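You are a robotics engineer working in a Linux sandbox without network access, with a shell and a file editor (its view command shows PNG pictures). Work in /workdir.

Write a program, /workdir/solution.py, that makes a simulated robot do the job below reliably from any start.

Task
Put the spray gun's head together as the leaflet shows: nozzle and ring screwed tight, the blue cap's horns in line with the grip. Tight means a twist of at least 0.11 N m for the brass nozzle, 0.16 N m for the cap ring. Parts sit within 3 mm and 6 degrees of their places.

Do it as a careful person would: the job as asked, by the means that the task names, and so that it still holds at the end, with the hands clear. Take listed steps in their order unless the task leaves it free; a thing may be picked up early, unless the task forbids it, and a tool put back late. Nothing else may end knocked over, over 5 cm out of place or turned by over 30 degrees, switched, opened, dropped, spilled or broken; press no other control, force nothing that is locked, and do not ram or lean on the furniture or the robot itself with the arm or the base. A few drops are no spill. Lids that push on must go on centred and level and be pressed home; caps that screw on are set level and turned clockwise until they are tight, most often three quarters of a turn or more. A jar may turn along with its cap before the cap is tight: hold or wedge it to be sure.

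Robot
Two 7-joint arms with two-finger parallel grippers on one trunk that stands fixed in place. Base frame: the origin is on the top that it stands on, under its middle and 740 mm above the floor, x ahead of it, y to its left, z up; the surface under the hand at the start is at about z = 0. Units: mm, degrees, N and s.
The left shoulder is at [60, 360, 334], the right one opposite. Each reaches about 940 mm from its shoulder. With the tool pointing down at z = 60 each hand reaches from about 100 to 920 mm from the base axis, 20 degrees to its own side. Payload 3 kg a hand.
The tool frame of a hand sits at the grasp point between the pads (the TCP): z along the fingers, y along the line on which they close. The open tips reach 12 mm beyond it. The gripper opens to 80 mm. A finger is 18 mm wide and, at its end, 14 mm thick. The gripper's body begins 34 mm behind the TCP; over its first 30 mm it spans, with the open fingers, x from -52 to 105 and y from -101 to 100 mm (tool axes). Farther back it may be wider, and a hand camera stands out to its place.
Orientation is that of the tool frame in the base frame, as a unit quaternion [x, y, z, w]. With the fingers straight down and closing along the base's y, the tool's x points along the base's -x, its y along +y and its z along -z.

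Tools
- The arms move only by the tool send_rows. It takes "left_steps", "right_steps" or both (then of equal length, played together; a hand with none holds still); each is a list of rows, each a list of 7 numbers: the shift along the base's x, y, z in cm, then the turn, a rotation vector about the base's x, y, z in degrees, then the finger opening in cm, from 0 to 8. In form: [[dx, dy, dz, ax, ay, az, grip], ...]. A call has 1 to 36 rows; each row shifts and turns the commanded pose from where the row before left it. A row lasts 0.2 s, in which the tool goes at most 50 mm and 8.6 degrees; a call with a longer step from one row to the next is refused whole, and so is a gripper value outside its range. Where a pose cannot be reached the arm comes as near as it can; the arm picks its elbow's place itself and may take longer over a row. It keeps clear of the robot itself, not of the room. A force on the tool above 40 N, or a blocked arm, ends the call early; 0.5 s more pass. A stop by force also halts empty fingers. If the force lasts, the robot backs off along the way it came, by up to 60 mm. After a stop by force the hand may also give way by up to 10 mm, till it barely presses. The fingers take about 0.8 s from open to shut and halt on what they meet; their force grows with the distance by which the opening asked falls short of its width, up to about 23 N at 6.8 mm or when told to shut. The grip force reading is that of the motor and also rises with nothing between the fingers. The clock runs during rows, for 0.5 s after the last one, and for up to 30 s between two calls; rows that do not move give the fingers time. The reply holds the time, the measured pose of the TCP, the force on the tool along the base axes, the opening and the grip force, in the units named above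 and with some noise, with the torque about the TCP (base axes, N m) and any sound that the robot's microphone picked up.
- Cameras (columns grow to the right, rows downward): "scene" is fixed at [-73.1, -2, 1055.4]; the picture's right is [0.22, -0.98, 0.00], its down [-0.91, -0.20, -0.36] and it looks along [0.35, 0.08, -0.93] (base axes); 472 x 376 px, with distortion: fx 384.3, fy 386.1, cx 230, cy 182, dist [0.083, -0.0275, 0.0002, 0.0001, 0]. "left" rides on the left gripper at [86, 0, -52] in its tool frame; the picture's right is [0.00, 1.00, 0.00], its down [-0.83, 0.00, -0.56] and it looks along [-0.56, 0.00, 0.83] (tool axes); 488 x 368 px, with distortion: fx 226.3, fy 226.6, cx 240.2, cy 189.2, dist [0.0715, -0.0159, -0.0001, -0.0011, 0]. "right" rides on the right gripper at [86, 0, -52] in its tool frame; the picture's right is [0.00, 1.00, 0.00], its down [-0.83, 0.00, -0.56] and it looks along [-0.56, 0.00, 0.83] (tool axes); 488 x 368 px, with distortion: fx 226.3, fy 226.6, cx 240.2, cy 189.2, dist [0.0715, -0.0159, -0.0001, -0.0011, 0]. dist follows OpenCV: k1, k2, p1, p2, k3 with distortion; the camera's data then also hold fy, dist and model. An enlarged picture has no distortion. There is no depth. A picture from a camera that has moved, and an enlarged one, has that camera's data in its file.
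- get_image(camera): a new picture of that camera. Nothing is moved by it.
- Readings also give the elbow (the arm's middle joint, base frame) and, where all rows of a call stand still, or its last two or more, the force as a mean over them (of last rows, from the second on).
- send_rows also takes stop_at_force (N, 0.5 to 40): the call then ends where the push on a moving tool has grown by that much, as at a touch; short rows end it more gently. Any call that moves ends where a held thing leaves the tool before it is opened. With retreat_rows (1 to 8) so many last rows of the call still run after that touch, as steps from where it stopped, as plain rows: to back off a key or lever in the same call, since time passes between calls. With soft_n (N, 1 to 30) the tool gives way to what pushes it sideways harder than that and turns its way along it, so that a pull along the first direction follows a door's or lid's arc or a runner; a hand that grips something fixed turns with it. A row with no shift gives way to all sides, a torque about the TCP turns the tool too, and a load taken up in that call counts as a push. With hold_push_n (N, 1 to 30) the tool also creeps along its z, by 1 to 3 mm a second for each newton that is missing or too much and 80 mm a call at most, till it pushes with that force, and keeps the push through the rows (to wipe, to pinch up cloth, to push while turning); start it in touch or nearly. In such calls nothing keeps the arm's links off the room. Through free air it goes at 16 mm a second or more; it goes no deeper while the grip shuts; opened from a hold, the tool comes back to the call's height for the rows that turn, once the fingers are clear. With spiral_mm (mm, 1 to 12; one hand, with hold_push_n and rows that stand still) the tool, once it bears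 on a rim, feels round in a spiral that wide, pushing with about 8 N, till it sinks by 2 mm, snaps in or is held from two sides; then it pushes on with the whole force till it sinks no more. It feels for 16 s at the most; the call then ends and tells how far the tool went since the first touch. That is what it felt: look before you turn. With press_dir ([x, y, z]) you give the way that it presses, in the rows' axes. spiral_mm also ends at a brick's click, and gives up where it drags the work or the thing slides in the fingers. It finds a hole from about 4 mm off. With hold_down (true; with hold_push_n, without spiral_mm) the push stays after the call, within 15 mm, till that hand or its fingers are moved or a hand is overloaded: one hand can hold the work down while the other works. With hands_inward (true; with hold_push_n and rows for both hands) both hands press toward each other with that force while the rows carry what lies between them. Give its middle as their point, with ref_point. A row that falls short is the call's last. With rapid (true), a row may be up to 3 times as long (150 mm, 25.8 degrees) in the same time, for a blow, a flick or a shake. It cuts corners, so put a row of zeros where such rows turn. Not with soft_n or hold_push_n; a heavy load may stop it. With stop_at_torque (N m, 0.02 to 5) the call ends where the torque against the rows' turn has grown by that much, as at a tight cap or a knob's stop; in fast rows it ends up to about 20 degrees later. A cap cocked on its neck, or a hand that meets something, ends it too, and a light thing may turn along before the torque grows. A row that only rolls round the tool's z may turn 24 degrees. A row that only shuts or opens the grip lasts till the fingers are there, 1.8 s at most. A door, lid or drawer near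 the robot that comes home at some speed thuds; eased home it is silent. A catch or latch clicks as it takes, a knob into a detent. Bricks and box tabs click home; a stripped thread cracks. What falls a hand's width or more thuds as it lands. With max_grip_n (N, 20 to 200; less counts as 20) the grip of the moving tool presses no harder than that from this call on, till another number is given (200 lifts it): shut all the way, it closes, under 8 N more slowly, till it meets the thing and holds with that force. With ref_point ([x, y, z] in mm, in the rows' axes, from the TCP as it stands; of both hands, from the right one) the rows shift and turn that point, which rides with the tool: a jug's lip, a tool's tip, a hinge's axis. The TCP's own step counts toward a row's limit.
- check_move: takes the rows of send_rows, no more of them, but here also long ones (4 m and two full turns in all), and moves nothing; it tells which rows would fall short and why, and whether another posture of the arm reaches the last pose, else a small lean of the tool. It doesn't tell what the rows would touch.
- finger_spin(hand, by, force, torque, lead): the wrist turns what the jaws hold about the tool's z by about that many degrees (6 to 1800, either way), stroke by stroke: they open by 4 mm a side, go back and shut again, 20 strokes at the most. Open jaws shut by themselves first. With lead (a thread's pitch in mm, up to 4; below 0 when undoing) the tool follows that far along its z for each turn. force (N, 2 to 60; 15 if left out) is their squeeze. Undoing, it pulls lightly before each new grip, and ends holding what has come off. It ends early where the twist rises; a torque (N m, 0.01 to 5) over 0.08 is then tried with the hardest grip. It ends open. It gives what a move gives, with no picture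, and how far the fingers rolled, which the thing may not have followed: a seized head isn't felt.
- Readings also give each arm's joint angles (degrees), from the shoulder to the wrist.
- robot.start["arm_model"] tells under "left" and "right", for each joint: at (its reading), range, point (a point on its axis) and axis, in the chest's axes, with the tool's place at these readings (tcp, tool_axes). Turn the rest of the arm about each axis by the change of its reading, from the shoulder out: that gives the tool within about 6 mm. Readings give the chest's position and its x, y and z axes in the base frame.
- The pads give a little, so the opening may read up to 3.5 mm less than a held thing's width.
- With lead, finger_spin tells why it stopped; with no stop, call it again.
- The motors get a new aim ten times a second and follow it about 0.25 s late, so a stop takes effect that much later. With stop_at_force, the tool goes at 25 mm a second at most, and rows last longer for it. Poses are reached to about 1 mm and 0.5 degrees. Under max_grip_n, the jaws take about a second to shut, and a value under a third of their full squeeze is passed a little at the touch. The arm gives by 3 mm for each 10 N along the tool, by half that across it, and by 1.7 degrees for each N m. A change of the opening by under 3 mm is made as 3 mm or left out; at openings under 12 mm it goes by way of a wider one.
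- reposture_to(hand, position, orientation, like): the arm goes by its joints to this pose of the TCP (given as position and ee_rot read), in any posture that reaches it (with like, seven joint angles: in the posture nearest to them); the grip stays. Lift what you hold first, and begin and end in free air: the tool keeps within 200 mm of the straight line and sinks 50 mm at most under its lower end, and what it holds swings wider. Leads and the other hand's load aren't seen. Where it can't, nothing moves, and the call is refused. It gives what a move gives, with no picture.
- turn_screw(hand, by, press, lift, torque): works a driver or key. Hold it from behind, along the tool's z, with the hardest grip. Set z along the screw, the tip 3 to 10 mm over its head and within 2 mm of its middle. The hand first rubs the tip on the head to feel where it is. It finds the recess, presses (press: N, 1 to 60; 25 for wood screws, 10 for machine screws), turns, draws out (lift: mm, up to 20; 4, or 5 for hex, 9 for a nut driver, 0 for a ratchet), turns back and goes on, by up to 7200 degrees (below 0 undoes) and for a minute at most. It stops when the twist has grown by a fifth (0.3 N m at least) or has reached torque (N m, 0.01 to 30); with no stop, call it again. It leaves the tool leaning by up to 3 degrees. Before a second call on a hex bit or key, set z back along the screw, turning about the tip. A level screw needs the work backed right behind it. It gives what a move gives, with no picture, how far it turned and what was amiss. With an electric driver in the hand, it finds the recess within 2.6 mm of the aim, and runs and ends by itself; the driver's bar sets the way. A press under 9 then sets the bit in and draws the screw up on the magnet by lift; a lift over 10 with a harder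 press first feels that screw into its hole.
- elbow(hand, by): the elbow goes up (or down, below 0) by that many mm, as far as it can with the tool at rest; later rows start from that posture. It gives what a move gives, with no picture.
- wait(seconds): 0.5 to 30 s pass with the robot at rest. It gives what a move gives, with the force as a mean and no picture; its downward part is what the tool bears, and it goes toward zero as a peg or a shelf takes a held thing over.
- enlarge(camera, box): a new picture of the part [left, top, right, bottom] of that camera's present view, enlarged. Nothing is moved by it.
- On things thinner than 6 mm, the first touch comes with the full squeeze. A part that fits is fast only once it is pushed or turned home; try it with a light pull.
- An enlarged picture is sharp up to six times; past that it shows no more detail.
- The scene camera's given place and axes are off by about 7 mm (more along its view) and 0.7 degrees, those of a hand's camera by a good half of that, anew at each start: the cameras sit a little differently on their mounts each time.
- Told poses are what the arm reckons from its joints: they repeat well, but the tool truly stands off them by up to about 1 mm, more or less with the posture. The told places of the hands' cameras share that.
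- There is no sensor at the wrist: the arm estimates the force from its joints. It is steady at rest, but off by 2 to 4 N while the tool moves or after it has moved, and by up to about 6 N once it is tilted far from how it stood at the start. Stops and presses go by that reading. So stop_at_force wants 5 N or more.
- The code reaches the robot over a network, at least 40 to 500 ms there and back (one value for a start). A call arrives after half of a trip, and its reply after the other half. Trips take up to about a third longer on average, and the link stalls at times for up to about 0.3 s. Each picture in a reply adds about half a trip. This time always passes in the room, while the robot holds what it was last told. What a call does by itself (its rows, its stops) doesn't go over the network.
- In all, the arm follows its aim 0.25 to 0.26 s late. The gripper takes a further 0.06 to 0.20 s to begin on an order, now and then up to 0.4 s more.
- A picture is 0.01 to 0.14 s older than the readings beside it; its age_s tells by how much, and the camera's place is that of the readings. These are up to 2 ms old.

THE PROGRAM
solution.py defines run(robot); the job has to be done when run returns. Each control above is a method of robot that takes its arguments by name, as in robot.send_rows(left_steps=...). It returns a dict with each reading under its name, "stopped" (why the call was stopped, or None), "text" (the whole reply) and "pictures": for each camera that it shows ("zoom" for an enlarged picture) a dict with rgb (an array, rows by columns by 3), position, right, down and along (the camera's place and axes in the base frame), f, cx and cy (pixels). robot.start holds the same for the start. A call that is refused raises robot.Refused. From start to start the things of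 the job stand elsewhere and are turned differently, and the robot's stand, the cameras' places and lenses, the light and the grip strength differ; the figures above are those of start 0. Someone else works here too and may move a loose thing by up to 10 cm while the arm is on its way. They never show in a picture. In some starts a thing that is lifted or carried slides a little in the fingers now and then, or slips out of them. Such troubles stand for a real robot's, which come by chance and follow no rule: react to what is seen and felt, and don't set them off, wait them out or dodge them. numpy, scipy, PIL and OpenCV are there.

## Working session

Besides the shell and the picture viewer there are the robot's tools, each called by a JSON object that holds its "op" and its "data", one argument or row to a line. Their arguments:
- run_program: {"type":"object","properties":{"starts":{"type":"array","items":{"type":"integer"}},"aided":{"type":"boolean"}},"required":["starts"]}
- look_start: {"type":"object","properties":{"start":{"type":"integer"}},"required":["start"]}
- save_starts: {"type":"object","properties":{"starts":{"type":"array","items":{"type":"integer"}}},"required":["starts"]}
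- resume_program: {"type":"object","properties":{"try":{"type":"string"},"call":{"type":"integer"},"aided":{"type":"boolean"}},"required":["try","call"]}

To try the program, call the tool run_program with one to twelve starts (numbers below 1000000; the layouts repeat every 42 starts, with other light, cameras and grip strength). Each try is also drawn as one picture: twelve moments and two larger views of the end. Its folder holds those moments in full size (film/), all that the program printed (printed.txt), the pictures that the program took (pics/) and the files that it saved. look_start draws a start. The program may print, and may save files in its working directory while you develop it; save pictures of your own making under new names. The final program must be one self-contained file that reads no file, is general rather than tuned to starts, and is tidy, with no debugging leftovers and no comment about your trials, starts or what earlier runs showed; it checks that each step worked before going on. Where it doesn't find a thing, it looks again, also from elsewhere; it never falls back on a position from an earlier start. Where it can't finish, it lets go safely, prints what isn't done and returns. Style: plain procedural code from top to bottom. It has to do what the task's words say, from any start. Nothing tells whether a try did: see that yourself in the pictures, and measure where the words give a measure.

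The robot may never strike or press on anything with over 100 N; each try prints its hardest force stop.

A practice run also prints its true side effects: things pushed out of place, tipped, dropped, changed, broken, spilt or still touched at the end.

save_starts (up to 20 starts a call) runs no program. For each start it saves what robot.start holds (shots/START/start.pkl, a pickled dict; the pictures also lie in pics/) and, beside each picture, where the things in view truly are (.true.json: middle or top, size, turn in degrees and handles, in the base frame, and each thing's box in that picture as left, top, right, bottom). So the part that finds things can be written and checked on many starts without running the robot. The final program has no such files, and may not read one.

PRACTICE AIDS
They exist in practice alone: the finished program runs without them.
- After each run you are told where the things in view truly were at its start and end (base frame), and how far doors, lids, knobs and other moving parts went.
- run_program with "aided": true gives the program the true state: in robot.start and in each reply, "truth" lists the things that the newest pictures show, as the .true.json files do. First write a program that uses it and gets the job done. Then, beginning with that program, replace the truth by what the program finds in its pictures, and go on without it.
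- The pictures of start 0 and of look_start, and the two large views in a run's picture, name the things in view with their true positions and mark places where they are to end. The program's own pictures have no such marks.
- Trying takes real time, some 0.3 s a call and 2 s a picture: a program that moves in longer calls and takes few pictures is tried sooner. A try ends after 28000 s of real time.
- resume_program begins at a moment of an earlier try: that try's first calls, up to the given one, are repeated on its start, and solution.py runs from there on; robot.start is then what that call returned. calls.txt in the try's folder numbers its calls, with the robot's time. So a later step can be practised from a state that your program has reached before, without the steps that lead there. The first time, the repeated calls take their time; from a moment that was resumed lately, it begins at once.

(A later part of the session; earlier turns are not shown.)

```bash
cd /workdir && cat src/c_fit.py
```

```text
# ---------------------------------------------------------------- shapes and their edges in a picture

def make_shape(outline, rims, blocks=(), lines=(), round_=True):
    """A turned body with the closed outline [(radius, z), ...], plus convex blocks.

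    rims are the corners of the outline that show as circles, lines further straight edges.
    """
    outline = np.array(outline, float)
    height, radius = outline[:, 1].max(), outline[:, 0].max()
    bottom = outline[:, 1].min()
    solid = np.zeros((int((height - bottom) * 10) + 21, int(radius * 10) + 21), np.uint8)
    both = np.vstack([outline, outline[::-1] * [-1, 1]]) if outline[0, 0] == 0 else outline
    cv2.fillPoly(solid, [np.int32(np.round((both - [0, bottom]) * 10 + [0, 10]))], 1)
    lines, planes, hull = list(lines), [], []
    for corners in blocks:
        planes.append(ConvexHull(corners).equations)
        hull += list(corners)
        for k in range(4):
            lines += [(corners[k], corners[k + 4]), (corners[k + 4], corners[(k + 1) % 4 + 4])]
    around = np.radians(np.arange(0, 360, 15))
    hull = np.array(hull + [(r * np.cos(a), r * np.sin(a), z)
                            for r, z in outline[ConvexHull(np.vstack([outline, outline * [-1, 1]])).vertices % len(outline)]
                            for a in around])
    return SimpleNamespace(outline=outline, rims=outline[list(rims)], solid=cv2.erode(solid, np.ones((5, 5), np.uint8)),
                           bottom=bottom, planes=planes, lines=np.array(lines, float).reshape(-1, 2, 3),
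                           hull=np.unique(hull.round(2), axis=0), radius=radius, height=hull[:, 2].max(), round=round_)


def wire_shape(lines):
    """A shape that is only some straight edges."""
    return make_shape([(0, 0), (0.1, 0), (0, 0.1)], (), lines=lines, round_=False)


def top_rim(low, high):
    """The four upper edges of a box."""
    corners = [(x, y, high[2]) for x, y in (low[:2], (low[0], high[1]), high[:2], (high[0], low[1]))]
    return wire_shape(list(zip(corners, corners[1:] + corners[:1])))


def horn(side):
    return np.array([(x, side * y, z) for z, inner, outer in ((24.0, 6.0, 12.0), (35.8, 9.4, 11.8))
                     for x, y in ((-3.5, inner), (3.5, inner), (3.5, outer), (-3.5, outer))])


SHAPES = {
    "seal": make_shape([(6.2, 0.3), (7, 0), (8.9, 0), (9.25, 0.35), (9.25, 8.6), (8.85, 9), (6.95, 9), (6.2, 8.3)],
                       (0, 3, 4, 5, 6, 7)),
    "nozzle": make_shape([(0, 16), (6.1, 10), (6.1, 0), (9.6, 0), (9.6, 10.5), (8.9, 11), (2.1, 21.7), (1.7, 24), (0, 24)],
                         (2, 3, 4, 7)),
    "baffle": make_shape([(10.25, 0), (16.45, 0), (16.45, 8.3), (15.8, 9), (10.9, 9), (10.25, 8.1)], (0, 1, 2, 4, 5)),
    "cap": make_shape([(3.9, 22), (10.5, 19), (10.5, 0), (16.45, 0), (16.45, 3), (13.45, 3), (13.45, 22.3), (12, 24), (3.9, 24)],
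                      (2, 3, 4, 5, 7, 8), (horn(1), horn(-1)), round_=False),
    "ring": make_shape([(14, 18), (18.3, 18), (18.3, 0), (22.2, 0), (22.2, 19), (21, 21), (14.8, 21), (14, 20.2)],
                       (2, 3, 4, 5, 7)),
    "head": make_shape([(0, -40), (18.95, -40), (18.95, -16), (18.95, -14), (18, -13), (18, -1), (17, 0), (6, 0), (6, 15),
                        (4.6, 16), (1.2, 16), (1.2, 22.5), (0.5, 27), (0, 27)], (2, 6, 9)),
    "board": top_rim(-BOARD_SIZE / 2, BOARD_SIZE / 2),
}


# Edges of an open finger's pad that the hand's own camera sees; y counts from the pad's face.
PAD_EDGES = np.array([[(8.75, 9.4, -4.1), (8.75, 9.4, 7.3)], [(-6.2, 8, -5.5), (7.2, 8, -5.5)],
                      [(-8.75, 1, -5.1), (-8.75, 7, -5.1)], [(8.25, 2, 10.4), (8.25, 7.5, 10.4)],
                      [(-8.75, 0, -4.4), (-8.75, 0, -0.1)]])
# Boxes that cover a finger: half its width, from and to which y beyond the pad's face, from and to which z.
FINGER_BOXES = ((9.5, -0.3, 15, -6.2, 11.6), (12, 7, 30, -40, -5))


def inside(shape, points):
    rows = np.clip((points[..., 2] - shape.bottom) * 10 + 10.5, 0, shape.solid.shape[0] - 1).astype(int)
    columns = np.minimum(np.hypot(points[..., 0], points[..., 1]) * 10 + 0.5, shape.solid.shape[1] - 1).astype(int)
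    within = shape.solid[rows, columns] > 0
    for planes in shape.planes:
        within |= (points @ planes[:, :3].T + planes[:, 3]).max(-1) < -0.2
    return within


def hidden(shape, points, eye):
    """Which points the shape hides from the eye; all in the shape's frame."""
    reach = np.r_[0.6:6:0.6, 6:50:1.5]
    return inside(shape, points[:, None] + unit(eye - points)[:, None] * reach[:, None]).any(1)


def shape_edges(shape, eye, spacing):
    """Points on the edges that the eye sees, with the edges' directions; in the shape's frame."""
    points, tangents, lines = [], [], list(shape.lines)
    for radius, z in shape.rims:
        a = np.linspace(0, 2 * np.pi, max(int(2 * np.pi * radius / spacing), 6), endpoint=False)
        points.append(np.c_[radius * np.cos(a), radius * np.sin(a), np.full_like(a, z)])
        tangents.append(np.c_[-np.sin(a), np.cos(a), 0 * a])
    distance, bearing = max(np.hypot(eye[0], eye[1]), 1e-6), np.arctan2(eye[1], eye[0])
    for (r0, z0), (r1, z1) in zip(shape.outline, shape.outline[1:]):
        if z1 - z0 > 1.5:
            grazing = (r0 + (r1 - r0) / (z1 - z0) * (eye[2] - z0)) / distance
            for a in bearing + np.arccos(grazing) * np.array([1, -1]) if abs(grazing) < 1 else ():
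                lines.append([(r * np.cos(a), r * np.sin(a), z) for r, z in ((r0, z0), (r1, z1))])
    for a, b in np.array(lines).reshape(-1, 2, 3):
        count = int(np.linalg.norm(b - a) / spacing) + 1
        points.append(a + np.outer((np.arange(count) + 0.5) / count, b - a))
        tangents.append(np.tile(unit(b - a), (count, 1)))
    points, tangents = np.vstack(points), np.vstack(tangents)
    seen = ~hidden(shape, points, eye)
    return points[seen], tangents[seen]


def behind_box(points, eye, low, high):
    """Which points a box hides from the eye."""
    way = eye - points
    way = np.where(np.abs(way) < 1e-6, 1e-6, way)
    a, b = (np.minimum(low, high) - points) / way, (np.maximum(low, high) - points) / way
    enter, leave = np.minimum(a, b).max(-1), np.maximum(a, b).min(-1)
    return (enter < leave) & (leave > 0) & (enter < 1)


def behind_fingers(view, points):
    if view.tool is None:
        return np.zeros(points.shape[:-1], bool)
    points, eye, half = local(points, view.tool), local(view.pose[0], view.tool), view.width / 2
    return np.any([behind_box(points, eye, (-x, side * (half + inner), near), (x, side * (half + outer), far))
                   for side in (1, -1) for x, inner, outer, near, far in FINGER_BOXES], 0)


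def make_view(picture, pose, tool=None, width=80.0):
    """A picture without distortion, taken from the given camera pose."""
    rgb, focal = np.asarray(picture["rgb"]), float(picture["f"])
    lens = np.array([[focal, 0, picture["cx"]], [0, picture.get("fy", focal), picture["cy"]], [0, 0, 1]], float)
    if "dist" in picture:
        plain = lens.copy()
        plain[1, 1] = focal
        rgb = cv2.undistort(rgb, lens, np.array(picture["dist"], float), None, plain)
    return SimpleNamespace(rgb=rgb, focal=focal, centre=lens[:2, 2], pose=pose, tool=tool, width=width, slopes=None,
                           blurred={}, size=np.array(rgb.shape[1::-1]))


def project(view, points, pose=None):
    seen = local(np.asarray(points, float), pose or view.pose)
    return view.centre + view.focal * seen[..., :2] / np.maximum(seen[..., 2:], 1.0)


def rays(view, pixels):
    flat = (np.asarray(pixels, float) - view.centre) / view.focal
    return np.concatenate([flat, np.ones(flat.shape[:-1] + (1,))], -1) @ view.pose[1].T


def on_level(view, pixels, height):
    way = rays(view, pixels)
    return view.pose[0] + way * (height - view.pose[0][2]) / np.minimum(way[..., 2:], -1e-3)


def in_picture(view, pixels, border=3):
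    return np.all((pixels >= border) & (pixels < view.size - border), -1)


def sample(image, pixels):
    count = pixels[..., 0].size
    flat = np.resize(pixels.astype(np.float32), (count // 1024 + 1, 1024, 2))
    values = cv2.remap(image, flat, None, cv2.INTER_LINEAR, borderMode=cv2.BORDER_REPLICATE)
    return values.reshape((-1,) + image.shape[2:])[:count].reshape(pixels.shape[:-1] + image.shape[2:])


def slopes(view):
    """Per pixel: the colour gradient's products xx, xy and yy, in units of a faint edge."""
    if view.slopes is None:
        smooth = cv2.GaussianBlur(np.sqrt(view.rgb.astype(np.float32) + 4), (0, 0), 1.1)
        dx, dy = cv2.Sobel(smooth, -1, 1, 0) / 8, cv2.Sobel(smooth, -1, 0, 1) / 8
        products = np.dstack([(dx * dx).sum(2), (dx * dy).sum(2), (dy * dy).sum(2)])
        view.slopes = products / max(12 * np.median(products[..., 0] + products[..., 2]), 0.005)
    return view.slopes


def across(products, normals):
    """Edge strength across the normals less that along them, and the whole strength."""
    xx, xy, yy = np.moveaxis(products, -1, 0)
    nx, ny = np.moveaxis(normals, -1, 0)
    return (xx - yy) * (nx * nx - ny * ny) + 4 * xy * nx * ny, xx + yy


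def visible_edges(view, shape, pose, spacing, covers=()):
    """Edge points (in the shape's frame) that show in the view, their pixels and normals there."""
    points, tangents = shape_edges(shape, local(view.pose[0], pose), spacing)
    world = pose[0] + points @ pose[1].T
    pixels = project(view, world)
    along = unit(project(view, world + 0.05 * tangents @ pose[1].T) - pixels)
    keep = in_picture(view, pixels) & ~behind_fingers(view, world)
    for cover, cover_pose in covers:
        keep &= ~hidden(cover, local(world, cover_pose), local(view.pose[0], cover_pose))
    return points[keep], pixels[keep], along[keep, ::-1] * [1, -1]


def edge_scores(view, pixels, normals, blur):
    """How well each stack of pixels lies on edges across the normals, give or take blur pixels."""
    blur = max(round(blur), 1)
    if blur not in view.blurred:
        products = slopes(view)
        strength = products[..., :1] + products[..., 2:]
        view.blurred[blur] = cv2.GaussianBlur(products / (strength + 3), (0, 0), blur) * (1 + blur / 2)
    strength = across(sample(view.blurred[blur], pixels), normals)[0]
    return (np.clip(strength, -0.2, 1) * in_picture(view, pixels)).mean(-1)


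def grid(*axes):
    return np.stack(np.meshgrid(*axes, indexing="ij"), -1).reshape(-1, len(axes))


def span(reach, step):
    return np.linspace(-reach, reach, 2 * int(np.ceil(reach / step)) + 1)


def shift_scores(view, shape, pose, shifts, blur, count=90, covers=()):
    """How well the shape's edges show under each shift of the pose, give or take blur mm."""
    points, _, normals = visible_edges(view, shape, pose, blur, covers)
    if len(points) < 10:
        return np.zeros(len(shifts))
    some = np.linspace(0, len(points) - 1, min(count, len(points))).astype(int)
    pixels = project(view, pose[0] + points[some] @ pose[1].T + shifts[:, None])
    return edge_scores(view, pixels, normals[some], blur * view.focal / np.linalg.norm(pose[0] - view.pose[0]))


def best_shift(view, shape, pose, shifts, blur, count=90, covers=()):
    """The pose under that shift with which the shape's edges show best, and its score."""
    scores = shift_scores(view, shape, pose, shifts, blur, count, covers)
    return shifted(pose, shifts[scores.argmax()]), scores.max()


def match_edges(view, pixels, normals, reach):
    """For each model pixel, how far along its normal the best edge lies, and how good that is."""
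    steps = np.arange(-np.ceil(reach) - 1, np.ceil(reach) + 1.1, 0.5)
    strength, whole = across(sample(slopes(view), pixels[:, None] + normals[:, None] * steps[:, None]), normals[:, None])
    quality = np.maximum(strength, 0) ** 2 / (whole + 1e-6) / (whole + 1)
    peak = np.zeros_like(quality, bool)
    peak[:, 1:-1] = (strength[:, 1:-1] >= strength[:, :-2]) & (strength[:, 1:-1] > strength[:, 2:])
    merit = peak * quality * np.maximum(strength, 0) ** 0.15 * np.exp(-0.5 * (steps / (0.7 * reach)) ** 2)
    rows, best = np.arange(len(pixels)), np.clip(merit.argmax(1), 1, len(steps) - 2)
    before, at, after = (strength[rows, best + k] for k in (-1, 0, 1))
    offset = steps[best] + 0.25 * np.clip((after - before) / np.maximum(2 * at - before - after, 1e-6), -1, 1)
    return offset, quality[rows, best] * peak[rows, best]


def fit_edges(staging, spread, reaches=(3.0, 2.0, 1.2, 0.8, 0.5, 0.4), covers=(), spacing=0.8):
    """Adjust some numbers till the shapes' edges lie on those of the pictures.

    staging(numbers) lists (view, camera pose, shape, pose); the numbers start at zero and are
    trusted to about spread. Returns them and, per entry, the share of edges that was found.
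    """
    spread = np.asarray(spread, float)
    numbers = np.zeros(len(spread))
    for reach in reaches:
        matches, shares = [], []
        for view, camera, shape, pose in staging(numbers):
            slopes(view)
            view = SimpleNamespace(**{**vars(view), "pose": camera})
            points, pixels, normals = visible_edges(view, shape, pose, spacing, covers)
            if len(points) < 10:
                return numbers, np.zeros(1)
            scale = view.focal / np.linalg.norm(pose[0] - camera[0])
            offset, quality = match_edges(view, pixels, normals, max(reach * scale, 2.0))
            matches.append((points, pixels + normals * offset[:, None], normals, quality, max(0.4 * reach * scale, 0.7)))
            shares.append(np.mean(quality * (np.abs(offset) < max(0.4 * scale, 1.3))))

        def misses(values):
            return np.concatenate([np.sum((project(view, pose[0] + m[0] @ pose[1].T, camera) - m[1]) * m[2], 1) / m[4]
                                   for (view, camera, _, pose), m in zip(staging(values), matches)])

        miss = misses(numbers)
        jacobian = np.stack([(misses(numbers + 0.01 * e) - miss) / 0.01 for e in np.eye(len(numbers))], 1)
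        quality, step = np.concatenate([m[3] for m in matches]), np.zeros(len(numbers))
        for _ in range(6):
            weighted = jacobian.T * quality / (1 + (miss + jacobian @ step) ** 2) / 4
            step = -np.linalg.solve(weighted @ jacobian + np.diag(spread ** -2), weighted @ miss + numbers / spread ** 2)
        numbers = numbers + step
    return numbers, np.array(shares)


def nudged(pose, numbers, pivot=0.0):
    """The pose shifted by numbers[:3] and turned by numbers[3:] about its own axes, at a height on its z."""
    rotation = pose[1] @ turn(numbers[3:6])
    return pose[0] + numbers[:3] + pivot * (pose[1][:, 2] - rotation[:, 2]), rotation


def fit_pose(views, shape, pose, shift=(10, 10, 10), tilt=15.0, covers=(), **options):
    """Refine a pose from the edges in the views; returns it and the share of edges found."""
    def staging(numbers):
        return [(view, view.pose, shape, nudged(pose, numbers, shape.height / 2)) for view in views]

    numbers, shares = fit_edges(staging, [*shift, tilt, tilt, 0.01 if shape.round else 20], covers=covers, **options)
    return nudged(pose, numbers, shape.height / 2), shares.mean()
```

```bash
cd /workdir && cat src/d_move.py
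```

```text
# ---------------------------------------------------------------- moving and taking pictures

STILL = np.zeros(3), np.zeros(3)


def act(w, control, **arguments):
    w.reading = getattr(w.robot, control)(**arguments)
    return w.reading


def tool_pose(w, hand):
    return np.array(w.reading[hand + "_position"], float), Rotation.from_quat(w.reading[hand + "_ee_rot"]).as_matrix()


def width_of(w, hand):
    return w.reading[hand + "_width"]


def holding(w, hand):
    return hand in w.held and width_of(w, hand) > 2


def got_through(w, hand):
    """Whether the last move ran to its end. One that ended because the part slipped out is a setback."""
    if not w.reading["stopped"]:
        return True
    if hand in w.held:
        act(w, "wait", seconds=0.5)
        if not holding(w, hand):
            raise Setback("it has slipped out of the fingers")
    return False


def as_rows(w, hand, steps):
    return {hand + "_steps": [[*map(float, np.divide(shift, 10)), *map(float, spin), float(w.grip[hand]) / 10] for shift, spin in steps]}


def within_reach(w, hand, poses):
    """Whether the robot reckons that the hand gets through these poses from where it stands."""
    way = [tool_pose(w, hand), *poses]
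    steps = [(b[0] - a[0], rotvec(b[1] @ a[1].T)) for a, b in zip(way, way[1:])]
    reply = w.robot.check_move(**as_rows(w, hand, steps))
    print('   CHECK', {k: v for k, v in reply.items() if k != 'truth'})  #DBG
    return "short by" not in reply["text"]


def send(w, hand, steps, **options):
    """Play (shift, turn) steps with the present grip order; tells whether all were played.

    The arm stops within a millimetre of its aim, and rows add to that aim, so track is kept of it.
    """
    act(w, "send_rows", **as_rows(w, hand, steps), **options)
    position, shift = tool_pose(w, hand)[0], np.sum([shift for shift, _ in steps], 0)
    if w.reading["stopped"]:
        shift = unit(shift) * (unit(shift) @ (position - w.aim[hand]))
    miss = position - w.aim[hand] - shift
    w.aim[hand] = position - miss * (0 if np.linalg.norm(miss) > 2 or "hold_push_n" in options else 0.9)
    return got_through(w, hand)


def slide(w, hand, shift, spin=(0, 0, 0), step=25.0, rest=0, **options):
    """Shift and turn the tool along a straight line; tells whether it got through."""
    count = int(max(np.linalg.norm(shift) / step, np.linalg.norm(spin) / 7)) + 1
    steps = [(np.divide(shift, count), np.divide(spin, count))] * count + [STILL] * rest
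    return all(send(w, hand, steps[first:first + 36], **options) for first in range(0, len(steps), 36))


def slide_to(w, hand, pose, **options):
    """Go straight to the pose; tells whether the tool arrived."""
    through = slide(w, hand, pose[0] - w.aim[hand], rotvec(pose[1] @ tool_pose(w, hand)[1].T), **options)
    position, rotation = tool_pose(w, hand)
    return through and np.linalg.norm(pose[0] - position) < 2.5 and np.linalg.norm(rotvec(pose[1] @ rotation.T)) < 2


def set_grip(w, hand, width):
    w.grip[hand] = float(np.clip(width, 0, 80))
    if width > 0:
        w.held.pop(hand, None)
    send(w, hand, [STILL])
    return width_of(w, hand)


def riding_balls(w, hand):
    """The fingers, and a ball round whatever they hold."""
    balls = finger_balls(width_of(w, hand))
    return np.vstack([balls, [[0, 0, 6, 26]]]) if hand in w.held else balls


def reposture(w, hand, joints):
    """Go straight to a posture by the joints; tells whether the arm set out."""
    arm = w.arms[hand]
    position, rotation = tool_poses(arm, joint_motions(arm, joints[None]))
    try:
        act(w, "reposture_to", hand=hand, position=position[0].tolist(),
            orientation=Rotation.from_matrix(rotation[0]).as_quat().tolist(), like=joints.tolist())
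    except w.robot.Refused:
        line = np.linspace(joints_of(w, hand), joints, 12)  #DBG
        print('   refused', hand, joints.round(), 'own', own_slack(w, hand, line)[1].round()[[0, -1]], own_slack(w, hand, line)[1].min().round(), 'partner', partner_slack(w, hand, line, joints_of(w, other(hand))).round()[[0, -1]], partner_slack(w, hand, line, joints_of(w, other(hand))).min().round())  #DBG
        return False
    reached = tool_pose(w, hand)[0]
    w.aim[hand] = position[0] if np.linalg.norm(position[0] - reached) < 1.5 else reached
    return True


def travel(w, hand, goal):
    """Take the arm to a posture by a free route; tells whether it arrived. It backs off whatever it meets."""
    extra = riding_balls(w, hand)
    route = joint_route(w, hand, goal, extra, 0) or joint_route(w, hand, goal, extra, 25)
    for posture in route or ():
        pieces = int(np.max(np.abs(posture - joints_of(w, hand)) / [50, 50, 50, 50, 70, 70, 170])) + 1
        for joints in np.linspace(joints_of(w, hand), posture, pieces + 1)[1:]:
            before = joints_of(w, hand)
            if not reposture(w, hand, joints):
                return False
            if not got_through(w, hand):
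                w.arms[hand].blocked.append(joints_of(w, hand) + 8 * unit(joints - before))
                reposture(w, hand, before)
                return False
    if route is None: print('NO ROUTE', hand, joints_of(w, hand), goal)  #DBG
    return route is not None


def crowding(slack, least):
    """What it costs to come near the robot itself, which the arm refuses to do below the least slack."""
    return np.where(slack > least, 4 * np.maximum(1 - slack / 20, 0) ** 2, np.inf)


def free_rests(w, hand):
    return own_slack(w, hand, REST_POSTURES)[0] > 0


def rest_for(w, hand, joints):
    """For each stack of postures, the other arm's resting posture that leaves it most room, and a cost."""
    flat, present = joints.reshape(-1, 7), joints_of(w, other(hand))
    slack = np.array([partner_slack(w, hand, flat, rest).reshape(joints.shape[:-1]).min(-1) for rest in REST_POSTURES])
    cost = np.where(free_rests(w, other(hand)), [0, 0.6, 0.3], np.inf) + (np.abs(REST_POSTURES - present).max(1) > 12)
    cost = cost[:, None] + crowding(slack, -48)
    return cost.argmin(0), cost.min(0)


def rise(w, hand, height):
    """Lift the hand straight up, as far as that touches nothing."""
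    position, rotation = tool_pose(w, hand)
    rises = np.linspace(0, height, 11)
    balls = place_balls(np.vstack([HAND_BALLS, riding_balls(w, hand)]), position + np.outer(rises, EZ), rotation)
    gap = np.minimum(gun_gap(w, balls), room_gap(w, balls))
    free = np.cumprod(gap > min(gap[0] - 1, 4)) > 0
    slide(w, hand, EZ * rises[free][-1], rest=1, stop_at_force=20)


def park(w, hand, rest=0):
    """Take the arm to a resting posture, the given one if it can; tells whether it got to one."""
    order = [rest, rest, rest - 1, rest - 2]
    for goal in REST_POSTURES[order][free_rests(w, hand)[order]]:
        if np.abs(joints_of(w, hand) - goal).max() < 12 or travel(w, hand, goal):
            return True
        rise(w, hand, 50)
    return False


def reach_options(w, hand, paths, costs=0.0):
    """Ways for the arm to pass through each path, a list of tool poses, cheapest first.

    An option holds the path's index and last pose, the joints at its first pose and the other arm's resting posture.
    """
    arm = w.arms[hand]
    joints, owners, cost = postures(w, hand, [path[-1] for path in paths])
    stack, good = [joints], np.ones(len(joints), bool)
    for k in range(len(paths[0]) - 2, -1, -1) if len(joints) else ():
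        joints, reached = solve_joints(arm, np.array([paths[i][k][0] for i in owners]),
                                       np.array([paths[i][k][1] for i in owners]), joints, 8, 0.0)
        good &= reached & (np.abs(joints - stack[-1]).max(1) < 60)
        stack.append(joints)
    stack, owners, cost = np.stack(stack[::-1], 1)[good], owners[good], cost[good]
    if not len(stack):
        return []
    room, own = (slack.reshape(stack.shape[:2]).min(1) for slack in own_slack(w, hand, stack.reshape(-1, 7)))
    rest, rest_cost = rest_for(w, hand, stack)
    costs = costs + np.array([failure_cost(w, hand, path[-1]) for path in paths])
    risk = crowding(own, -7) + np.where(room > -6, 2 * np.clip(1 - room / 20, 0, 1) - np.minimum(room, 0), np.inf)
    cost = cost + rest_cost + costs[owners] + risk + travel_cost(stack[:, 0], joints_of(w, hand))
    return [SimpleNamespace(hand=hand, index=owners[k], pose=paths[owners[k]][-1], joints=stack[k, 0], rest=rest[k], cost=cost[k])
            for k in np.argsort(cost) if np.isfinite(cost[k])]


def failure_cost(w, hand, pose):
    """Poses like those that did not work out before are tried last."""
    return 10 * sum(old_hand == hand and np.linalg.norm(old[0] - pose[0]) < 25 and np.linalg.norm(rotvec(old[1] @ pose[1].T)) < 28
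                    for old_hand, old in w.failures)


def take_option(w, options, tries=5):
    """Travel to the cheapest of the options that can be got to, and return it."""
    for _ in range(tries):
        if not options:
            break
        option = min(options, key=lambda option: option.cost)
        park(w, other(option.hand), option.rest)
        if hasattr(option, "grip") and abs(w.grip[option.hand] - option.grip.opening) > 3:
            set_grip(w, option.hand, option.grip.opening)
        if travel(w, option.hand, option.joints):
            return option
        w.failures.append((option.hand, option.pose))
        rise(w, option.hand, 30)
        options = [rest for rest in options if rest.hand != option.hand or np.abs(rest.joints - option.joints).max() > 25]
        for rest in options:
            if rest.hand == option.hand:
                rest.cost += 2 + 3 * (np.abs(rest.joints - option.joints)[:5].max() < 20)
    return None


def free_options(w, hand, poses, costs=0.0):
    """Options for reaching those of the poses that lie well in free air."""
    balls = np.vstack([HAND_BALLS, riding_balls(w, hand)])
    placed = place_balls(balls, np.array([p[0] for p in poses]), np.array([p[1] for p in poses]))
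    free = np.minimum(ground_gap(w, placed) - 35, np.minimum(gun_gap(w, placed), room_gap(w, placed)) - 8) > 0
    return reach_options(w, hand, [[p] for p in poses], costs + np.where(free, 0, np.inf))


def travel_cost(a, b):
    return np.linalg.norm((a - b) * [1, 1, 1, 1, 0.6, 0.6, 0.3], axis=-1) / 60


def told_pose(picture):
    axes = np.array([picture["right"], picture["down"], picture["along"]], float).T
    return np.array(picture["position"], float), Rotation.from_matrix(axes).as_matrix()


def view_of(w, camera, picture):
    told = told_pose(picture)
    if camera not in HANDS:
        return make_view(picture, told)
    tool = compose(told, inverse(w.told_mount[camera]))
    return make_view(picture, compose(tool, w.mount[camera]), tool, width_of(w, camera))


def wide_view(w, camera):
    return view_of(w, camera, w.robot.get_image(camera=camera)["pictures"][camera])


def enlarged(w, camera, middle, half_height):
    """An enlarged view round a pixel of the camera's whole picture."""
    size = np.array(w.lens[camera]["rgb"].shape[1::-1], float)
    half = size / size[1] * np.clip(half_height, size[1] / 13, size[1] / 2)
    middle = np.clip(middle, half, size - half)
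    box = np.r_[middle - half, middle + half].round().astype(int).tolist()
    return view_of(w, camera, w.robot.enlarge(camera=camera, box=box)["pictures"]["zoom"])


def camera_pose(w, camera):
    return compose(tool_pose(w, camera), w.mount[camera]) if camera in HANDS else told_pose(w.lens[camera])


def close_view(w, camera, points, margin):
    """An enlarged view that holds the points, with a margin in mm round them."""
    lens, seen = w.lens[camera], local(np.atleast_2d(points), camera_pose(w, camera))
    depth = np.maximum(seen[:, 2:], 30)
    flat = seen[:, :2] / depth
    flat *= 1 + lens.get("dist", [0])[0] * np.sum(flat ** 2, 1, keepdims=True)
    pixels, border = [lens["cx"], lens["cy"]] + lens["f"] * flat, lens["f"] * margin / depth
    low, high = (pixels - border).min(0), (pixels + border).max(0)
    return enlarged(w, camera, (low + high) / 2, np.max((high - low) * [0.76, 1]) / 2)


def viewing_pose(w, hand, point, distance, yaw, lean, offside=0.0):
    """The tool pose that has the point at this distance, offside degrees toward the fingers from the camera's axis."""
    rotation, (eye, axes) = leaning(yaw, lean), w.mount[hand]
    return point - rotation @ (eye + distance * axes @ turn(-EX * offside) @ EZ), rotation


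def make_world(robot):
    """What is known of the robot and the room.

    parts holds the poses of the loose parts in the base frame, seated those of the parts on
    the head in the gun's frame, and held, by hand, the pose of a carried part in the tool.
    """
    start = robot.start
    w = SimpleNamespace(robot=robot, reading=start, arms={hand: make_arm(start, hand) for hand in HANDS},
                        grip={hand: 80.0 for hand in HANDS}, aim={}, lens=dict(start["pictures"]), told_mount={}, mount={},
                        board=None, gun=None, leaflet=None, wood_yellowness=None, stack_top=27.0, stack_radius=6.0,
                        parts={}, seated={}, held={}, last_seen={}, failures=[], fitters={})
    act(w, "wait", seconds=1)
    for hand in HANDS:
        w.aim[hand] = tool_pose(w, hand)[0]
        w.lens[hand] = robot.get_image(camera=hand)["pictures"][hand]
        w.mount[hand] = w.told_mount[hand] = compose(inverse(tool_pose(w, hand)), told_pose(w.lens[hand]))
    return w
```

```bash
cd /workdir && cat src/e_look.py
```

```text
# ---------------------------------------------------------------- finding things

def measure_mount(w, hand):
    """Find how the hand's camera really sits, from the open fingers' pads in its picture."""
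    origin, told = (np.zeros(3), np.eye(3)), w.told_mount[hand]
    pads = wire_shape([(edge + [0, 40, 0]) * [1, side, 1] for edge in PAD_EDGES for side in (1, -1)])
    position, rotation = tool_pose(w, hand)
    views = [close_view(w, hand, position + side * 45 * rotation[:, 1], 27) for side in (1, -1)]
    shifts = grid(span(12, 0.8), span(12, 0.8), span(24, 1.6)) @ told[1].T
    scores = 0
    for view in views:
        view.pose, view.tool = told, None
        points, _, normals = visible_edges(view, pads, origin, 2.0)
        scores += edge_scores(view, project(view, points - shifts[:, None]), normals, 3)
    rough = shifted(told, shifts[scores.argmax()])
    numbers, shares = fit_edges(lambda x: [(view, nudged(rough, x), pads, origin) for view in views],
                                [5, 5, 5, 0.25, 0.25, 0.25], (1.0, 0.6, 0.4, 0.3), spacing=0.4)
    if shares.min() > 0.5:
        w.mount[hand] = nudged(rough, numbers)
    return shares.min() > 0.5


def look_down(w, point, hands=HANDS, height=520.0):
    """Bring a hand's camera high over the point; returns that hand, or None."""
    options = []
    for hand in hands:
        choices = grid([0, -30, 30, -60, 60, -90, 90, 180], [-32, -20], [0, 50, -50])
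        poses = [viewing_pose(w, hand, point, height + rise, yaw, lean, -32 - lean) for yaw, lean, rise in choices]
        options += free_options(w, hand, poses, np.abs(choices - [0, -32, 0]) @ [0.03, 0.05, 0.02])
    option = take_option(w, options)
    return option and option.hand


def calibrate_camera(w, hand):
    """Measure the camera's mount, against another background if the pads do not show well."""
    for x, y in ((320, 0), (250, 150), (250, -150)):
        if measure_mount(w, hand):
            return
        look_down(w, np.array([x, y, 0.0]), [hand])
    raise Trouble(f"the {hand} camera does not show its own fingers")


def planar(pose, x, y, yaw):
    return pose[0] + [x, y, 0], turn(EZ * yaw) @ pose[1]


def channels(view):
    """The logarithms of the red, green and blue pictures."""
    return np.moveaxis(np.log(cv2.GaussianBlur(view.rgb.astype(np.float32), (0, 0), 0.8) + 10), 2, 0)


def yellowness(view):
    red, green, blue = channels(view)
    return np.minimum(red, green) - blue


def largest_patch(mask):
    """The pixels (column, row) of the mask's largest patch."""
    count, labels, stats, _ = cv2.connectedComponentsWithStats(cv2.morphologyEx(np.uint8(mask), cv2.MORPH_OPEN, np.ones((3, 3))))
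    return np.argwhere(labels == 1 + stats[1:, -1].argmax())[:, ::-1] if count > 1 else np.zeros((0, 2))


def wood_in(view):
    red, _, blue = channels(view)
    return red - blue > np.median(red - blue) + 0.29


def find_board(view):
    """The pose of the wooden board, as far as it shows, and whether all of it does."""
    points = on_level(view, largest_patch(wood_in(view)), BOARD_SIZE[2])
    if len(points) < 1500:
        return None, False
    middle, size, yaw = cv2.minAreaRect(np.float32(points[:, :2]))
    yaw = (yaw + 90 * (size[0] > size[1]) + 90) % 180 - 90
    rough = np.array([*middle, BOARD_SIZE[2] / 2]), turn(EZ * yaw)
    numbers, shares = fit_edges(lambda x: [(view, view.pose, SHAPES["board"], planar(rough, *x))], [15, 15, 3], (16, 10, 6, 5), spacing=6)
    return planar(rough, *numbers), shares[0] > 0.4 and np.abs(sorted(size) - BOARD_SIZE[:2]).max() < 45


def leaflet_pose(x, y, yaw):
    return np.array([x, y, 0.0]), turn(EZ * yaw) @ turn(EY * LEAFLET_LEAN)


def find_leaflet(view, board):
    """The pose of the leaflet behind the board, from where its pale face begins; or None."""
    half, height = LEAFLET_SIZE[0] / 2, LEAFLET_SIZE[1]
    # The lower edge, the two sides, and the lower edge's line beyond the corners, where no edge may show.
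    rim = np.array([(0, y, 0) for y in np.linspace(-half + 10, half - 10, 20)]
                   + [(0, side * half, z) for side in (1, -1) for z in np.linspace(10, height / 2, 10)]
                   + [(0, side * (half + y), 0) for side in (1, -1) for y in np.linspace(10, 70, 5)])
    inward = np.array([EZ] * 20 + [-EY] * 10 + [EY] * 10 + [EZ] * 10)
    light = np.dstack(channels(view))
    blocked = behind_fingers(view, on_level(view, grid(range(view.size[1]), range(view.size[0]))[:, ::-1], 0))
    usable = cv2.erode(np.float32(~blocked.reshape(view.size[::-1]) & view.rgb.any(2)), np.ones((7, 7)))
    best = np.array([board[0][0] + 220, board[0][1], 0])
    for reach, step, depth in (((130, 420, 30), (5, 10, 3), 7), ((8, 14, 3), (1, 2, 0.5), 3)):
        trials = best + grid(*map(span, reach, step))
        rotations = turn(trials[:, 2:] * EZ) @ turn(EY * LEAFLET_LEAN)
        within, beyond = (project(view, (trials * [1, 1, 0])[:, None] + (rim + side * depth * inward) @ rotations.transpose(0, 2, 1))
                          for side in (1, -1))
        rise = (sample(light, within) - sample(light, beyond)).min(-1)
        edges = np.clip(rise / 0.25, -1, 1) * sample(usable, within) * sample(usable, beyond)
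        scores = edges[:, :40].mean(1) - np.maximum(edges[:, 40:], 0).mean(1) / 2
        best = trials[scores.argmax()]
    return leaflet_pose(*best) if scores.max() > 0.3 else None


def find_gun(w, hand, view):
    """The pose of the gun's head over its stand's plate, or None."""
    plate = top_rim(*PLATE)
    middle, shifts = w.board[0] * [1, 1, 0] + EZ * HEAD_HEIGHT, grid(span(70, 5), span(180, 5), [0]) @ w.board[1].T
    rough = max((best_shift(view, plate, (middle - 40 * turn(EZ * yaw) @ EY, turn(EZ * yaw)), shifts, 4.0, 60)
                 for yaw in range(0, 180, 4)), key=lambda found: found[1])[0]
    view = close_view(w, hand, rough[0] + rough[1] @ [0, 40, -70], 130)
    numbers, shares = fit_edges(lambda x: [(view, view.pose, plate, planar(rough, *x))], [8, 8, 3], (8, 5, 3, 2), spacing=3)
    ends = [compose(planar(rough, *numbers), end) for end in ((np.zeros(3), np.eye(3)), (80 * EY, turn(EZ * 180)))]
    gun = max((best_shift(view, SHAPES["head"], end, grid(span(6, 1), span(6, 1), [0]), 1.0) for end in ends),
              key=lambda found: found[1])[0]
    gun, share = fit_pose([close_view(w, hand, gun[0], 30)], SHAPES["head"], gun, (2, 2, 0.3), 0.01)
    return gun if min(shares[0], share) > 0.4 else None


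def solid_corners(solid):
    if len(solid) == 2:
        return grid(*zip(*solid)).astype(float)
    a, b, radius = np.array(solid[0], float), np.array(solid[1], float), solid[2]
    rim = turn(np.outer(np.arange(0, 360, 30), EZ)) @ EX * radius * 1.04 @ swing(EZ, b - a).T
    return np.vstack([a + rim, b + rim])


def silhouette(view, points):
    """Which pixels the convex hull of the points covers, as far as it lies in front of the camera."""
    mask = np.zeros(view.rgb.shape[:2], np.uint8)
    depth = local(points, view.pose)[:, 2:] - 15
    front = depth[:, 0] > 0
    if front.any():
        share = depth[front] / (depth[front] - depth[~front, None])
        cuts = points[front] + (points[~front, None] - points[front]) * share
        pixels = project(view, np.vstack([points[front], cuts.reshape(-1, 3)]))
        corners = cv2.convexHull(np.float32(pixels))
        frame = np.float32([(-9, -9), (view.size[0] + 9, -9), view.size + 9, (-9, view.size[1] + 9)])
        area, shown = cv2.intersectConvexConvex(corners, frame)
        if area > 0:
            cv2.fillConvexPoly(mask, np.int32(np.round(shown)), 1)
    return mask > 0


def open_ground(w, view):
    """Which pixels show the board or the table, rather than the gun, the leaflet or the robot."""
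    base = np.zeros(3), np.eye(3)
    things = [(base, MAST_SOLIDS), (w.gun, GUN_SOLIDS + [((0, 0, 0), (0, 0, w.stack_top), w.stack_radius + 3)])]
    things += [(base, foot_solids(arm)) for arm in w.arms.values()] + [(w.board, OFF_THE_TABLE)]
    if w.leaflet is not None:
        half = LEAFLET_SIZE[0] / 2 + 3
        things.append((w.leaflet, [((0, -half, -2), (1, half, LEAFLET_SIZE[1]))]))
    if view.tool is not None:
        things.append((view.tool, [((-x, side * (view.width / 2 + inner), near), (x, side * (view.width / 2 + outer), far))
                                   for side in (1, -1) for x, inner, outer, near, far in FINGER_BOXES]))
    covered = np.any([silhouette(view, pose[0] + solid_corners(solid) @ pose[1].T) for pose, solids in things for solid in solids], 0)
    return cv2.erode(np.uint8(view.rgb.any(2) & ~covered), np.ones((5, 5), np.uint8))


def standing_out(image, scale, size):
    """By how much things up to this size in mm rise above their surroundings."""
    shrink = min(1.5 / scale, 1)
    wide, narrow = (np.ones((2 * int(scale * shrink * across / 2) + 1,) * 2, np.uint8) for across in (62, size))
    rim = max(len(wide), len(narrow))
    small = np.pad(cv2.resize(image, None, fx=shrink, fy=shrink, interpolation=cv2.INTER_AREA), rim, "edge")
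    ground = cv2.morphologyEx(cv2.morphologyEx(small, cv2.MORPH_CLOSE, wide), cv2.MORPH_OPEN, narrow)
    return image - cv2.resize(ground[rim:-rim, rim:-rim], image.shape[::-1])


def likeness(w, view, name, scale):
    """Per pixel, from 0 to 1: how much it looks like the part, at scale pixels to the mm."""
    red, green, blue = channels(view)
    if name == "seal":
        value = standing_out(np.minimum(red, blue), scale, 36) / 0.2 - 0.1 - 5 * np.maximum(np.abs(red - blue) - 0.2, 0)
    elif name == "nozzle":
        value = (yellowness(view) - w.wood_yellowness - 0.06) / 0.15
    elif name == "ring":
        value = standing_out(-np.maximum(red, blue), scale, 70) / 0.3 - 0.2 - 2 * np.abs(red - blue)
    else:
        value = (red - green - 0.4 if name == "baffle" else blue - red - 0.3) / 0.2
    return np.clip(value, 0, 1)


def sightings(w, view, name):
    """Places in the view that look like the part: (strength, point), the likeliest first."""
    nearest = on_level(view, view.size / 2, 15.0)
    scale = view.focal / local(nearest, view.pose)[2]
    strength = cv2.GaussianBlur(likeness(w, view, name, scale) * open_ground(w, view), (0, 0), 0.75 * scale * SHAPES[name].radius)
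    found = []
    for _ in range(5):
        _, peak, _, pixel = cv2.minMaxLoc(strength)
        point = on_level(view, pixel, 15.0)
        if peak > 0.1 and beside_board(w, point) < 330:
            found.append((peak, point))
        cv2.circle(strength, pixel, int(scale * 2.6 * SHAPES[name].radius), 0, -1)
    return found


def settled(w, name, pose, eye):
    """The pose moved along the line of sight till the part rests on the board or the table."""
    hull = pose[0] + SHAPES[name].hull @ pose[1].T
    lowest = hull[:, 2].min()
    level = ground_level(w, hull[hull[:, 2] < lowest + 4].mean(0), 3)
    way = middle_of(name, pose) - eye
    return shifted(pose, way * (level - lowest) / way[2])


def lying_ways(name):
    """Rotations in which the part may lie: on a face, on its side or across the board's edge."""
    axes = [(tilt, heading) for tilt, first in ((17, 0), (30, 15), (43, 0)) for heading in range(first, 360, 30)]
    for tilt in RESTING_TILTS[name]:
        axes += [(tilt, heading) for heading in range(0, 1 if tilt % 180 == 0 else 180 if name in REVERSIBLE else 360, 12)]
    return [turn(EZ * heading) @ turn(EY * tilt) @ turn(EZ * roll)
            for tilt, heading in axes for roll in ((0,) if SHAPES[name].round else range(0, 180, 30))]


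def unsupported(w, name, pose):
    """Whether the part could not stay in this pose, since it leans on nothing."""
    tilt = tilt_of(pose)
    resting = np.abs(np.array(RESTING_TILTS[name]) - (min(tilt, 180 - tilt) if name in REVERSIBLE else tilt)).min() < 8
    return not resting and np.ptp(ground_level(w, pose[0] + SHAPES[name].hull @ pose[1].T * 1.15, 0)) == 0


def recognise(w, view, name, point, rotations):
    """The pose of the part near the point, from these rough rotations; None if it is not there."""
    shape, eye = SHAPES[name], view.pose[0]
    scale = view.focal / np.linalg.norm(point - eye)
    shown = open_ground(w, view) * silhouette(view, point + grid(*[(-shape.radius - 17, shape.radius + 17)] * 2, [-15, 15])) > 0
    alike = likeness(w, view, name, scale) * shown
    shifts = grid(span(10, 1.25), span(10, 1.25), [0])

    def colours(pose):
        """How much of the outline the part's colour fills, and how much of that colour the outline holds."""
        within = alike[shown & silhouette(view, pose[0] + shape.hull @ pose[1].T)]
        return within.sum() / max(len(within), 1), within.sum() / max(alike.sum(), 1)

    def merit(found):
        pose, edges = found
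        return edges + np.dot(colours(pose), (0.5, 1.5)) - 0.15 * (unsupported(w, name, pose) or tilt_of(pose) > 135)

    def refined(pose):
        give = 15 if tilt_of(pose) > 5 else 4
        for reaches, lift in (((2.5, 1.8, 1.2), 1.5), ((1.2, 0.8, 0.5, 0.4), 1.0 if give > 4 else 0.1)):
            pose, share = fit_pose([view], shape, settled(w, name, pose, eye), (5, 5, lift), give, reaches=reaches)
        return pose, share

    def guess(middle, rotation):
        return best_shift(view, shape, settled(w, name, (middle - rotation[:, 2] * shape.height / 2, rotation), eye), shifts, 1.0, 120)

    fits = [refined(pose) for pose, _ in sorted((guess(point, rotation) for rotation in rotations), key=merit)[-8:]]
    pose, share = max(fits, key=merit)
    if share < 0.6:
        fits += [refined(guess(middle_of(name, pose), turn(10 * way) @ pose[1])[0]) for way in (EX, -EX, EY, -EY)]
        pose, share = max(fits, key=merit)
    fill, held = colours(pose)
    print('   recognise', name, middle_of(name, pose), round(tilt_of(pose)), np.round(np.array([share, fill, held]) * 100))  #DBG
    if name in REVERSIBLE and tilt_of(pose) > 90:
        pose = compose(pose, (EZ * shape.height, turn(EX * 180)))
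    if tilt_of(pose) < 6:
        rotation = swing(pose[1][:, 2], EZ) @ pose[1]
        pose = middle_of(name, pose) - EZ * shape.height / 2, rotation
    return pose if share > 0.42 and fill > 0.1 and 3 * share + fill + held > 3 else None


def spot_parts(w, hand, view, names):
    """Take a close look at whatever looks like one of these parts in the view, and note those that are."""
    for name in names:
        for _, point in sightings(w, view, name):
            pose = recognise(w, close_view(w, hand, point, 40), name, point, lying_ways(name))
            if pose:
                w.parts[name] = pose
                break


def loose_parts(w):
    return [name for name in ORDER if name not in w.seated]


def survey(w):
    """Find the board, the leaflet, the gun and the loose parts from high above."""
    places = [np.array([310.0, y, 0]) for y in (0, -450, 450, -200, 200)]
    for _ in range(8):
        point = places.pop(0) if places else np.array([400.0, 0, 0])
        hand = look_down(w, point, height=540)
        view = hand and wide_view(w, hand)
        board, whole = find_board(view) if view else (None, False)
        if board is None:
            continue
        above = board[0] * [1, 1, 0] + 30 * EX
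        if np.linalg.norm((above - point) * [2, 1, 1]) > 150:
            places.insert(0, above)
        elif whole:
            w.board, w.leaflet = board, find_leaflet(view, board)
            w.wood_yellowness = np.median(yellowness(view)[wood_in(view)])
            gun = find_gun(w, hand, view)
            if gun:
                w.gun = gun
                spot_parts(w, hand, view, loose_parts(w))
                return
            places.insert(0, above + np.array([-40, 40, 0]) * (1 if point[1] < above[1] + 20 else -1))
    raise Trouble("the gun is not to be seen")


def forget(w, name):
    if name in w.parts:
        w.last_seen[name] = w.parts.pop(name)[0]


def search(w, name):
    """Look for a part, from over where it was and then from all round the board; tells whether it was found."""
    middle = w.board[0] * [1, 1, 0]
    places = [(0, 0, 540), (-90, 250, 420), (-90, -250, 420), (130, 220, 460), (130, -220, 460), (-110, 0, 400), (120, 0, 460),
              (50, 520, 500), (50, -520, 500)]
    forget(w, name)
    if name in w.last_seen:
        places.insert(0, (*(w.last_seen[name] - middle)[:2] * 0.7, 450))
    for x, y, height in places:
        hand = look_down(w, middle + [x, y, 0], height=height)
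        if hand:
            spot_parts(w, hand, wide_view(w, hand), loose_parts(w))
            if name in w.parts:
                return True
    return False


def look_closely(w, hand, name):
    """Measure a part again, and the board's edge beside it; tells whether it was still there."""
    middle = middle_of(name, w.parts[name])
    view = close_view(w, hand, middle, SHAPES[name].radius + 24)
    pose = recognise(w, view, name, middle, [w.parts[name][1]] + lying_ways(name))
    if pose:
        w.parts[name] = pose
        numbers, shares = fit_edges(lambda x: [(view, view.pose, SHAPES["board"], planar(w.board, *x, 0))], [2, 2], (3, 2, 1.2),
                                    [(SHAPES[name], pose)], 1.5)
        print('   board', numbers, shares)  #DBG
        if shares[0] > 0.5:
            w.board = planar(w.board, *numbers, 0)
    return pose is not None


def find_held(view, name, held):
    """The pose in the tool of the part between the fingers, and whether it has slid or swung; no pose if it does not show."""
    shape, spin = SHAPES[name], 0.01 if SHAPES[name].round else 8

    def moved(pose, numbers):
        pivot = middle_of(name, pose)
        swung = turn(numbers[3:5] @ np.eye(3)[:2])
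        return compose(view.tool, (pivot + numbers[:3] + swung @ (pose[0] - pivot), swung @ pose[1] @ turn(EZ * numbers[5])))

    def refined(pitches, shifts, spread):
        rough = max((best_shift(view, shape, moved(held, np.array([0, 0, 0, 0, pitch, 0])), shifts @ view.tool[1].T, 0.7, 140)
                     for pitch in pitches), key=lambda guess: guess[1])[0]
        rough = compose(inverse(view.tool), rough)
        numbers, shares = fit_edges(lambda x: [(view, view.pose, shape, moved(rough, x))], spread, (1.5, 1.0, 0.6, 0.4), spacing=0.6)
        return shares[0], compose(inverse(view.tool), moved(rough, numbers))

    def merit(fit):
        """The farther the part would have slid and swung, the better its edges have to show."""
        slip = np.linalg.norm(middle_of(name, fit[1]) - middle_of(name, held)) + angle(fit[1][1][:, 2], held[1][:, 2]) / 5
        return fit[0] - 0.04 - 0.03 * np.clip(slip - 2, 0, 8)

    kept = refined([0], np.zeros((1, 3)), [0.5, 0.3, 0.5, 0.7, 1.5, spin])
    loose = max((refined(pitch + span(8, 8), grid(span(9, 0.7), [0], span(10, 0.7)), [1.5, 0.3, 1.5, 1, 8, spin])
                 for pitch in span(48, 24)), key=merit)
    print('   held', name, held[0], *[f"| {p[0]} ax{p[1][:2, 2] * 57.3} y{np.degrees(np.arctan2(p[1][1,0],p[1][1,1])):.0f} {s:.2f}" for s, p in (kept, loose)])  #DBG
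    share, pose = loose if merit(loose) > kept[0] else kept
    return pose if share > 0.4 else None, share > kept[0]


def head_shapes(w, but=None):
    """The head and the parts that are on it: name, shape and pose."""
    return [("head", SHAPES["head"], w.gun)] + [(name, SHAPES[name], compose(w.gun, pose))
                                                 for name, pose in w.seated.items() if name != but]


def find_head(w, view, cover=None, but=None):
    """Measure again where the head is, with the parts on it; tells whether it shows where it should."""
    def covers(shift):
        return [(shape, shifted(pose, shift)) for _, shape, pose in head_shapes(w)] + ([cover] if cover else [])

    counts = np.array([len(visible_edges(view, shape, pose, 0.7, covers(0))[0]) for _, shape, pose in head_shapes(w, but)])
    shown, weights = list(itertools.compress(head_shapes(w, but), counts > 45)), counts[counts > 45]
    if not shown:
        return False

    def refined(rough):
        def staging(numbers):
            return [(view, view.pose, shape, shifted(pose, rough + numbers[:3] + play))
                    for (_, shape, pose), play in zip(shown, numbers[3:].reshape(-1, 3))]

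        spread = [1.5, 1.5, 0.3] + [play for name, _, _ in shown for play in PLAY[name]]
        numbers, shares = fit_edges(staging, spread, (1.2, 0.8, 0.5, 0.4), covers(rough), 0.5)
        return np.sum(shares * weights) / weights.sum(), rough + numbers[:3]

    shifts = grid(span(4.5, 0.5), span(4.5, 0.5), [0])
    scores = weights @ [shift_scores(view, shape, pose, shifts, 0.7, 120, covers(0)) for _, shape, pose in shown]
    share, shift = max(refined(np.zeros(3)), refined(shifts[scores.argmax()]), key=lambda fit: fit[0])
    print('   head', w.gun[0] + shift, shift, round(share, 2))  #DBG
    if share > 0.4:
        w.gun = shifted(w.gun, shift)
    return share > 0.4


def find_on_gun(w, view, name):
    """The pose, in the gun's frame, of a part that is on the head, well or askew; None if it does not show there."""
    shape, covers = SHAPES[name], [(shape, pose) for _, shape, pose in head_shapes(w, name)]
    yaws, levels = [0] if shape.round else range(0, 180, 8), np.arange(HOME[name] - 2, 30, 0.6)

    def guess(rotations, shifts):
        return max((best_shift(view, shape, compose(w.gun, (np.zeros(3), rotation)), shifts, 0.7, 200, covers)
                    for rotation in rotations), key=lambda found: found[1])[0]

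    def refined(pose, spread, give):
        return fit_pose([view], shape, pose, spread, give, covers, reaches=(1.2, 0.8, 0.5, 0.4), spacing=0.5)

    upright = guess([turn(EZ * yaw) for yaw in yaws], grid([0], [0], levels))
    pose, share = max((refined(shifted(upright, EZ * rise), (*PLAY[name][:2], 2), 0.3) for rise in span(0.9, 0.9)),
                      key=lambda fit: fit[1])
    if share < 0.5 or local(pose[0], w.gun)[2] > SET_ON[name] + 2:
        for heading in range(0, 360, 45):
            tilted = [turn(turn(EZ * heading) @ EX * tilt) @ turn(EZ * yaw) for tilt in (7, 15, 25) for yaw in yaws[::3]]
            askew = refined(guess(tilted, grid(span(4, 1), span(4, 1), levels[::2])), (1, 1, 2), 8)
            if askew[1] > max(share + 0.08, 0.5):
                pose, share = askew
    scale = view.focal / np.linalg.norm(pose[0] - view.pose[0])
    within = likeness(w, view, name, scale)[silhouette(view, pose[0] + shape.hull @ pose[1].T)]
    coloured = name in ("seal", "ring") or within.sum() > 0.15 * len(within)
    pose = compose(inverse(w.gun), pose)
    print('   on gun', name, pose[0], rotvec(pose[1]), round(share, 2), round(float(within.mean()), 2))  #DBG
    return pose if share > 0.43 and coloured else None
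```

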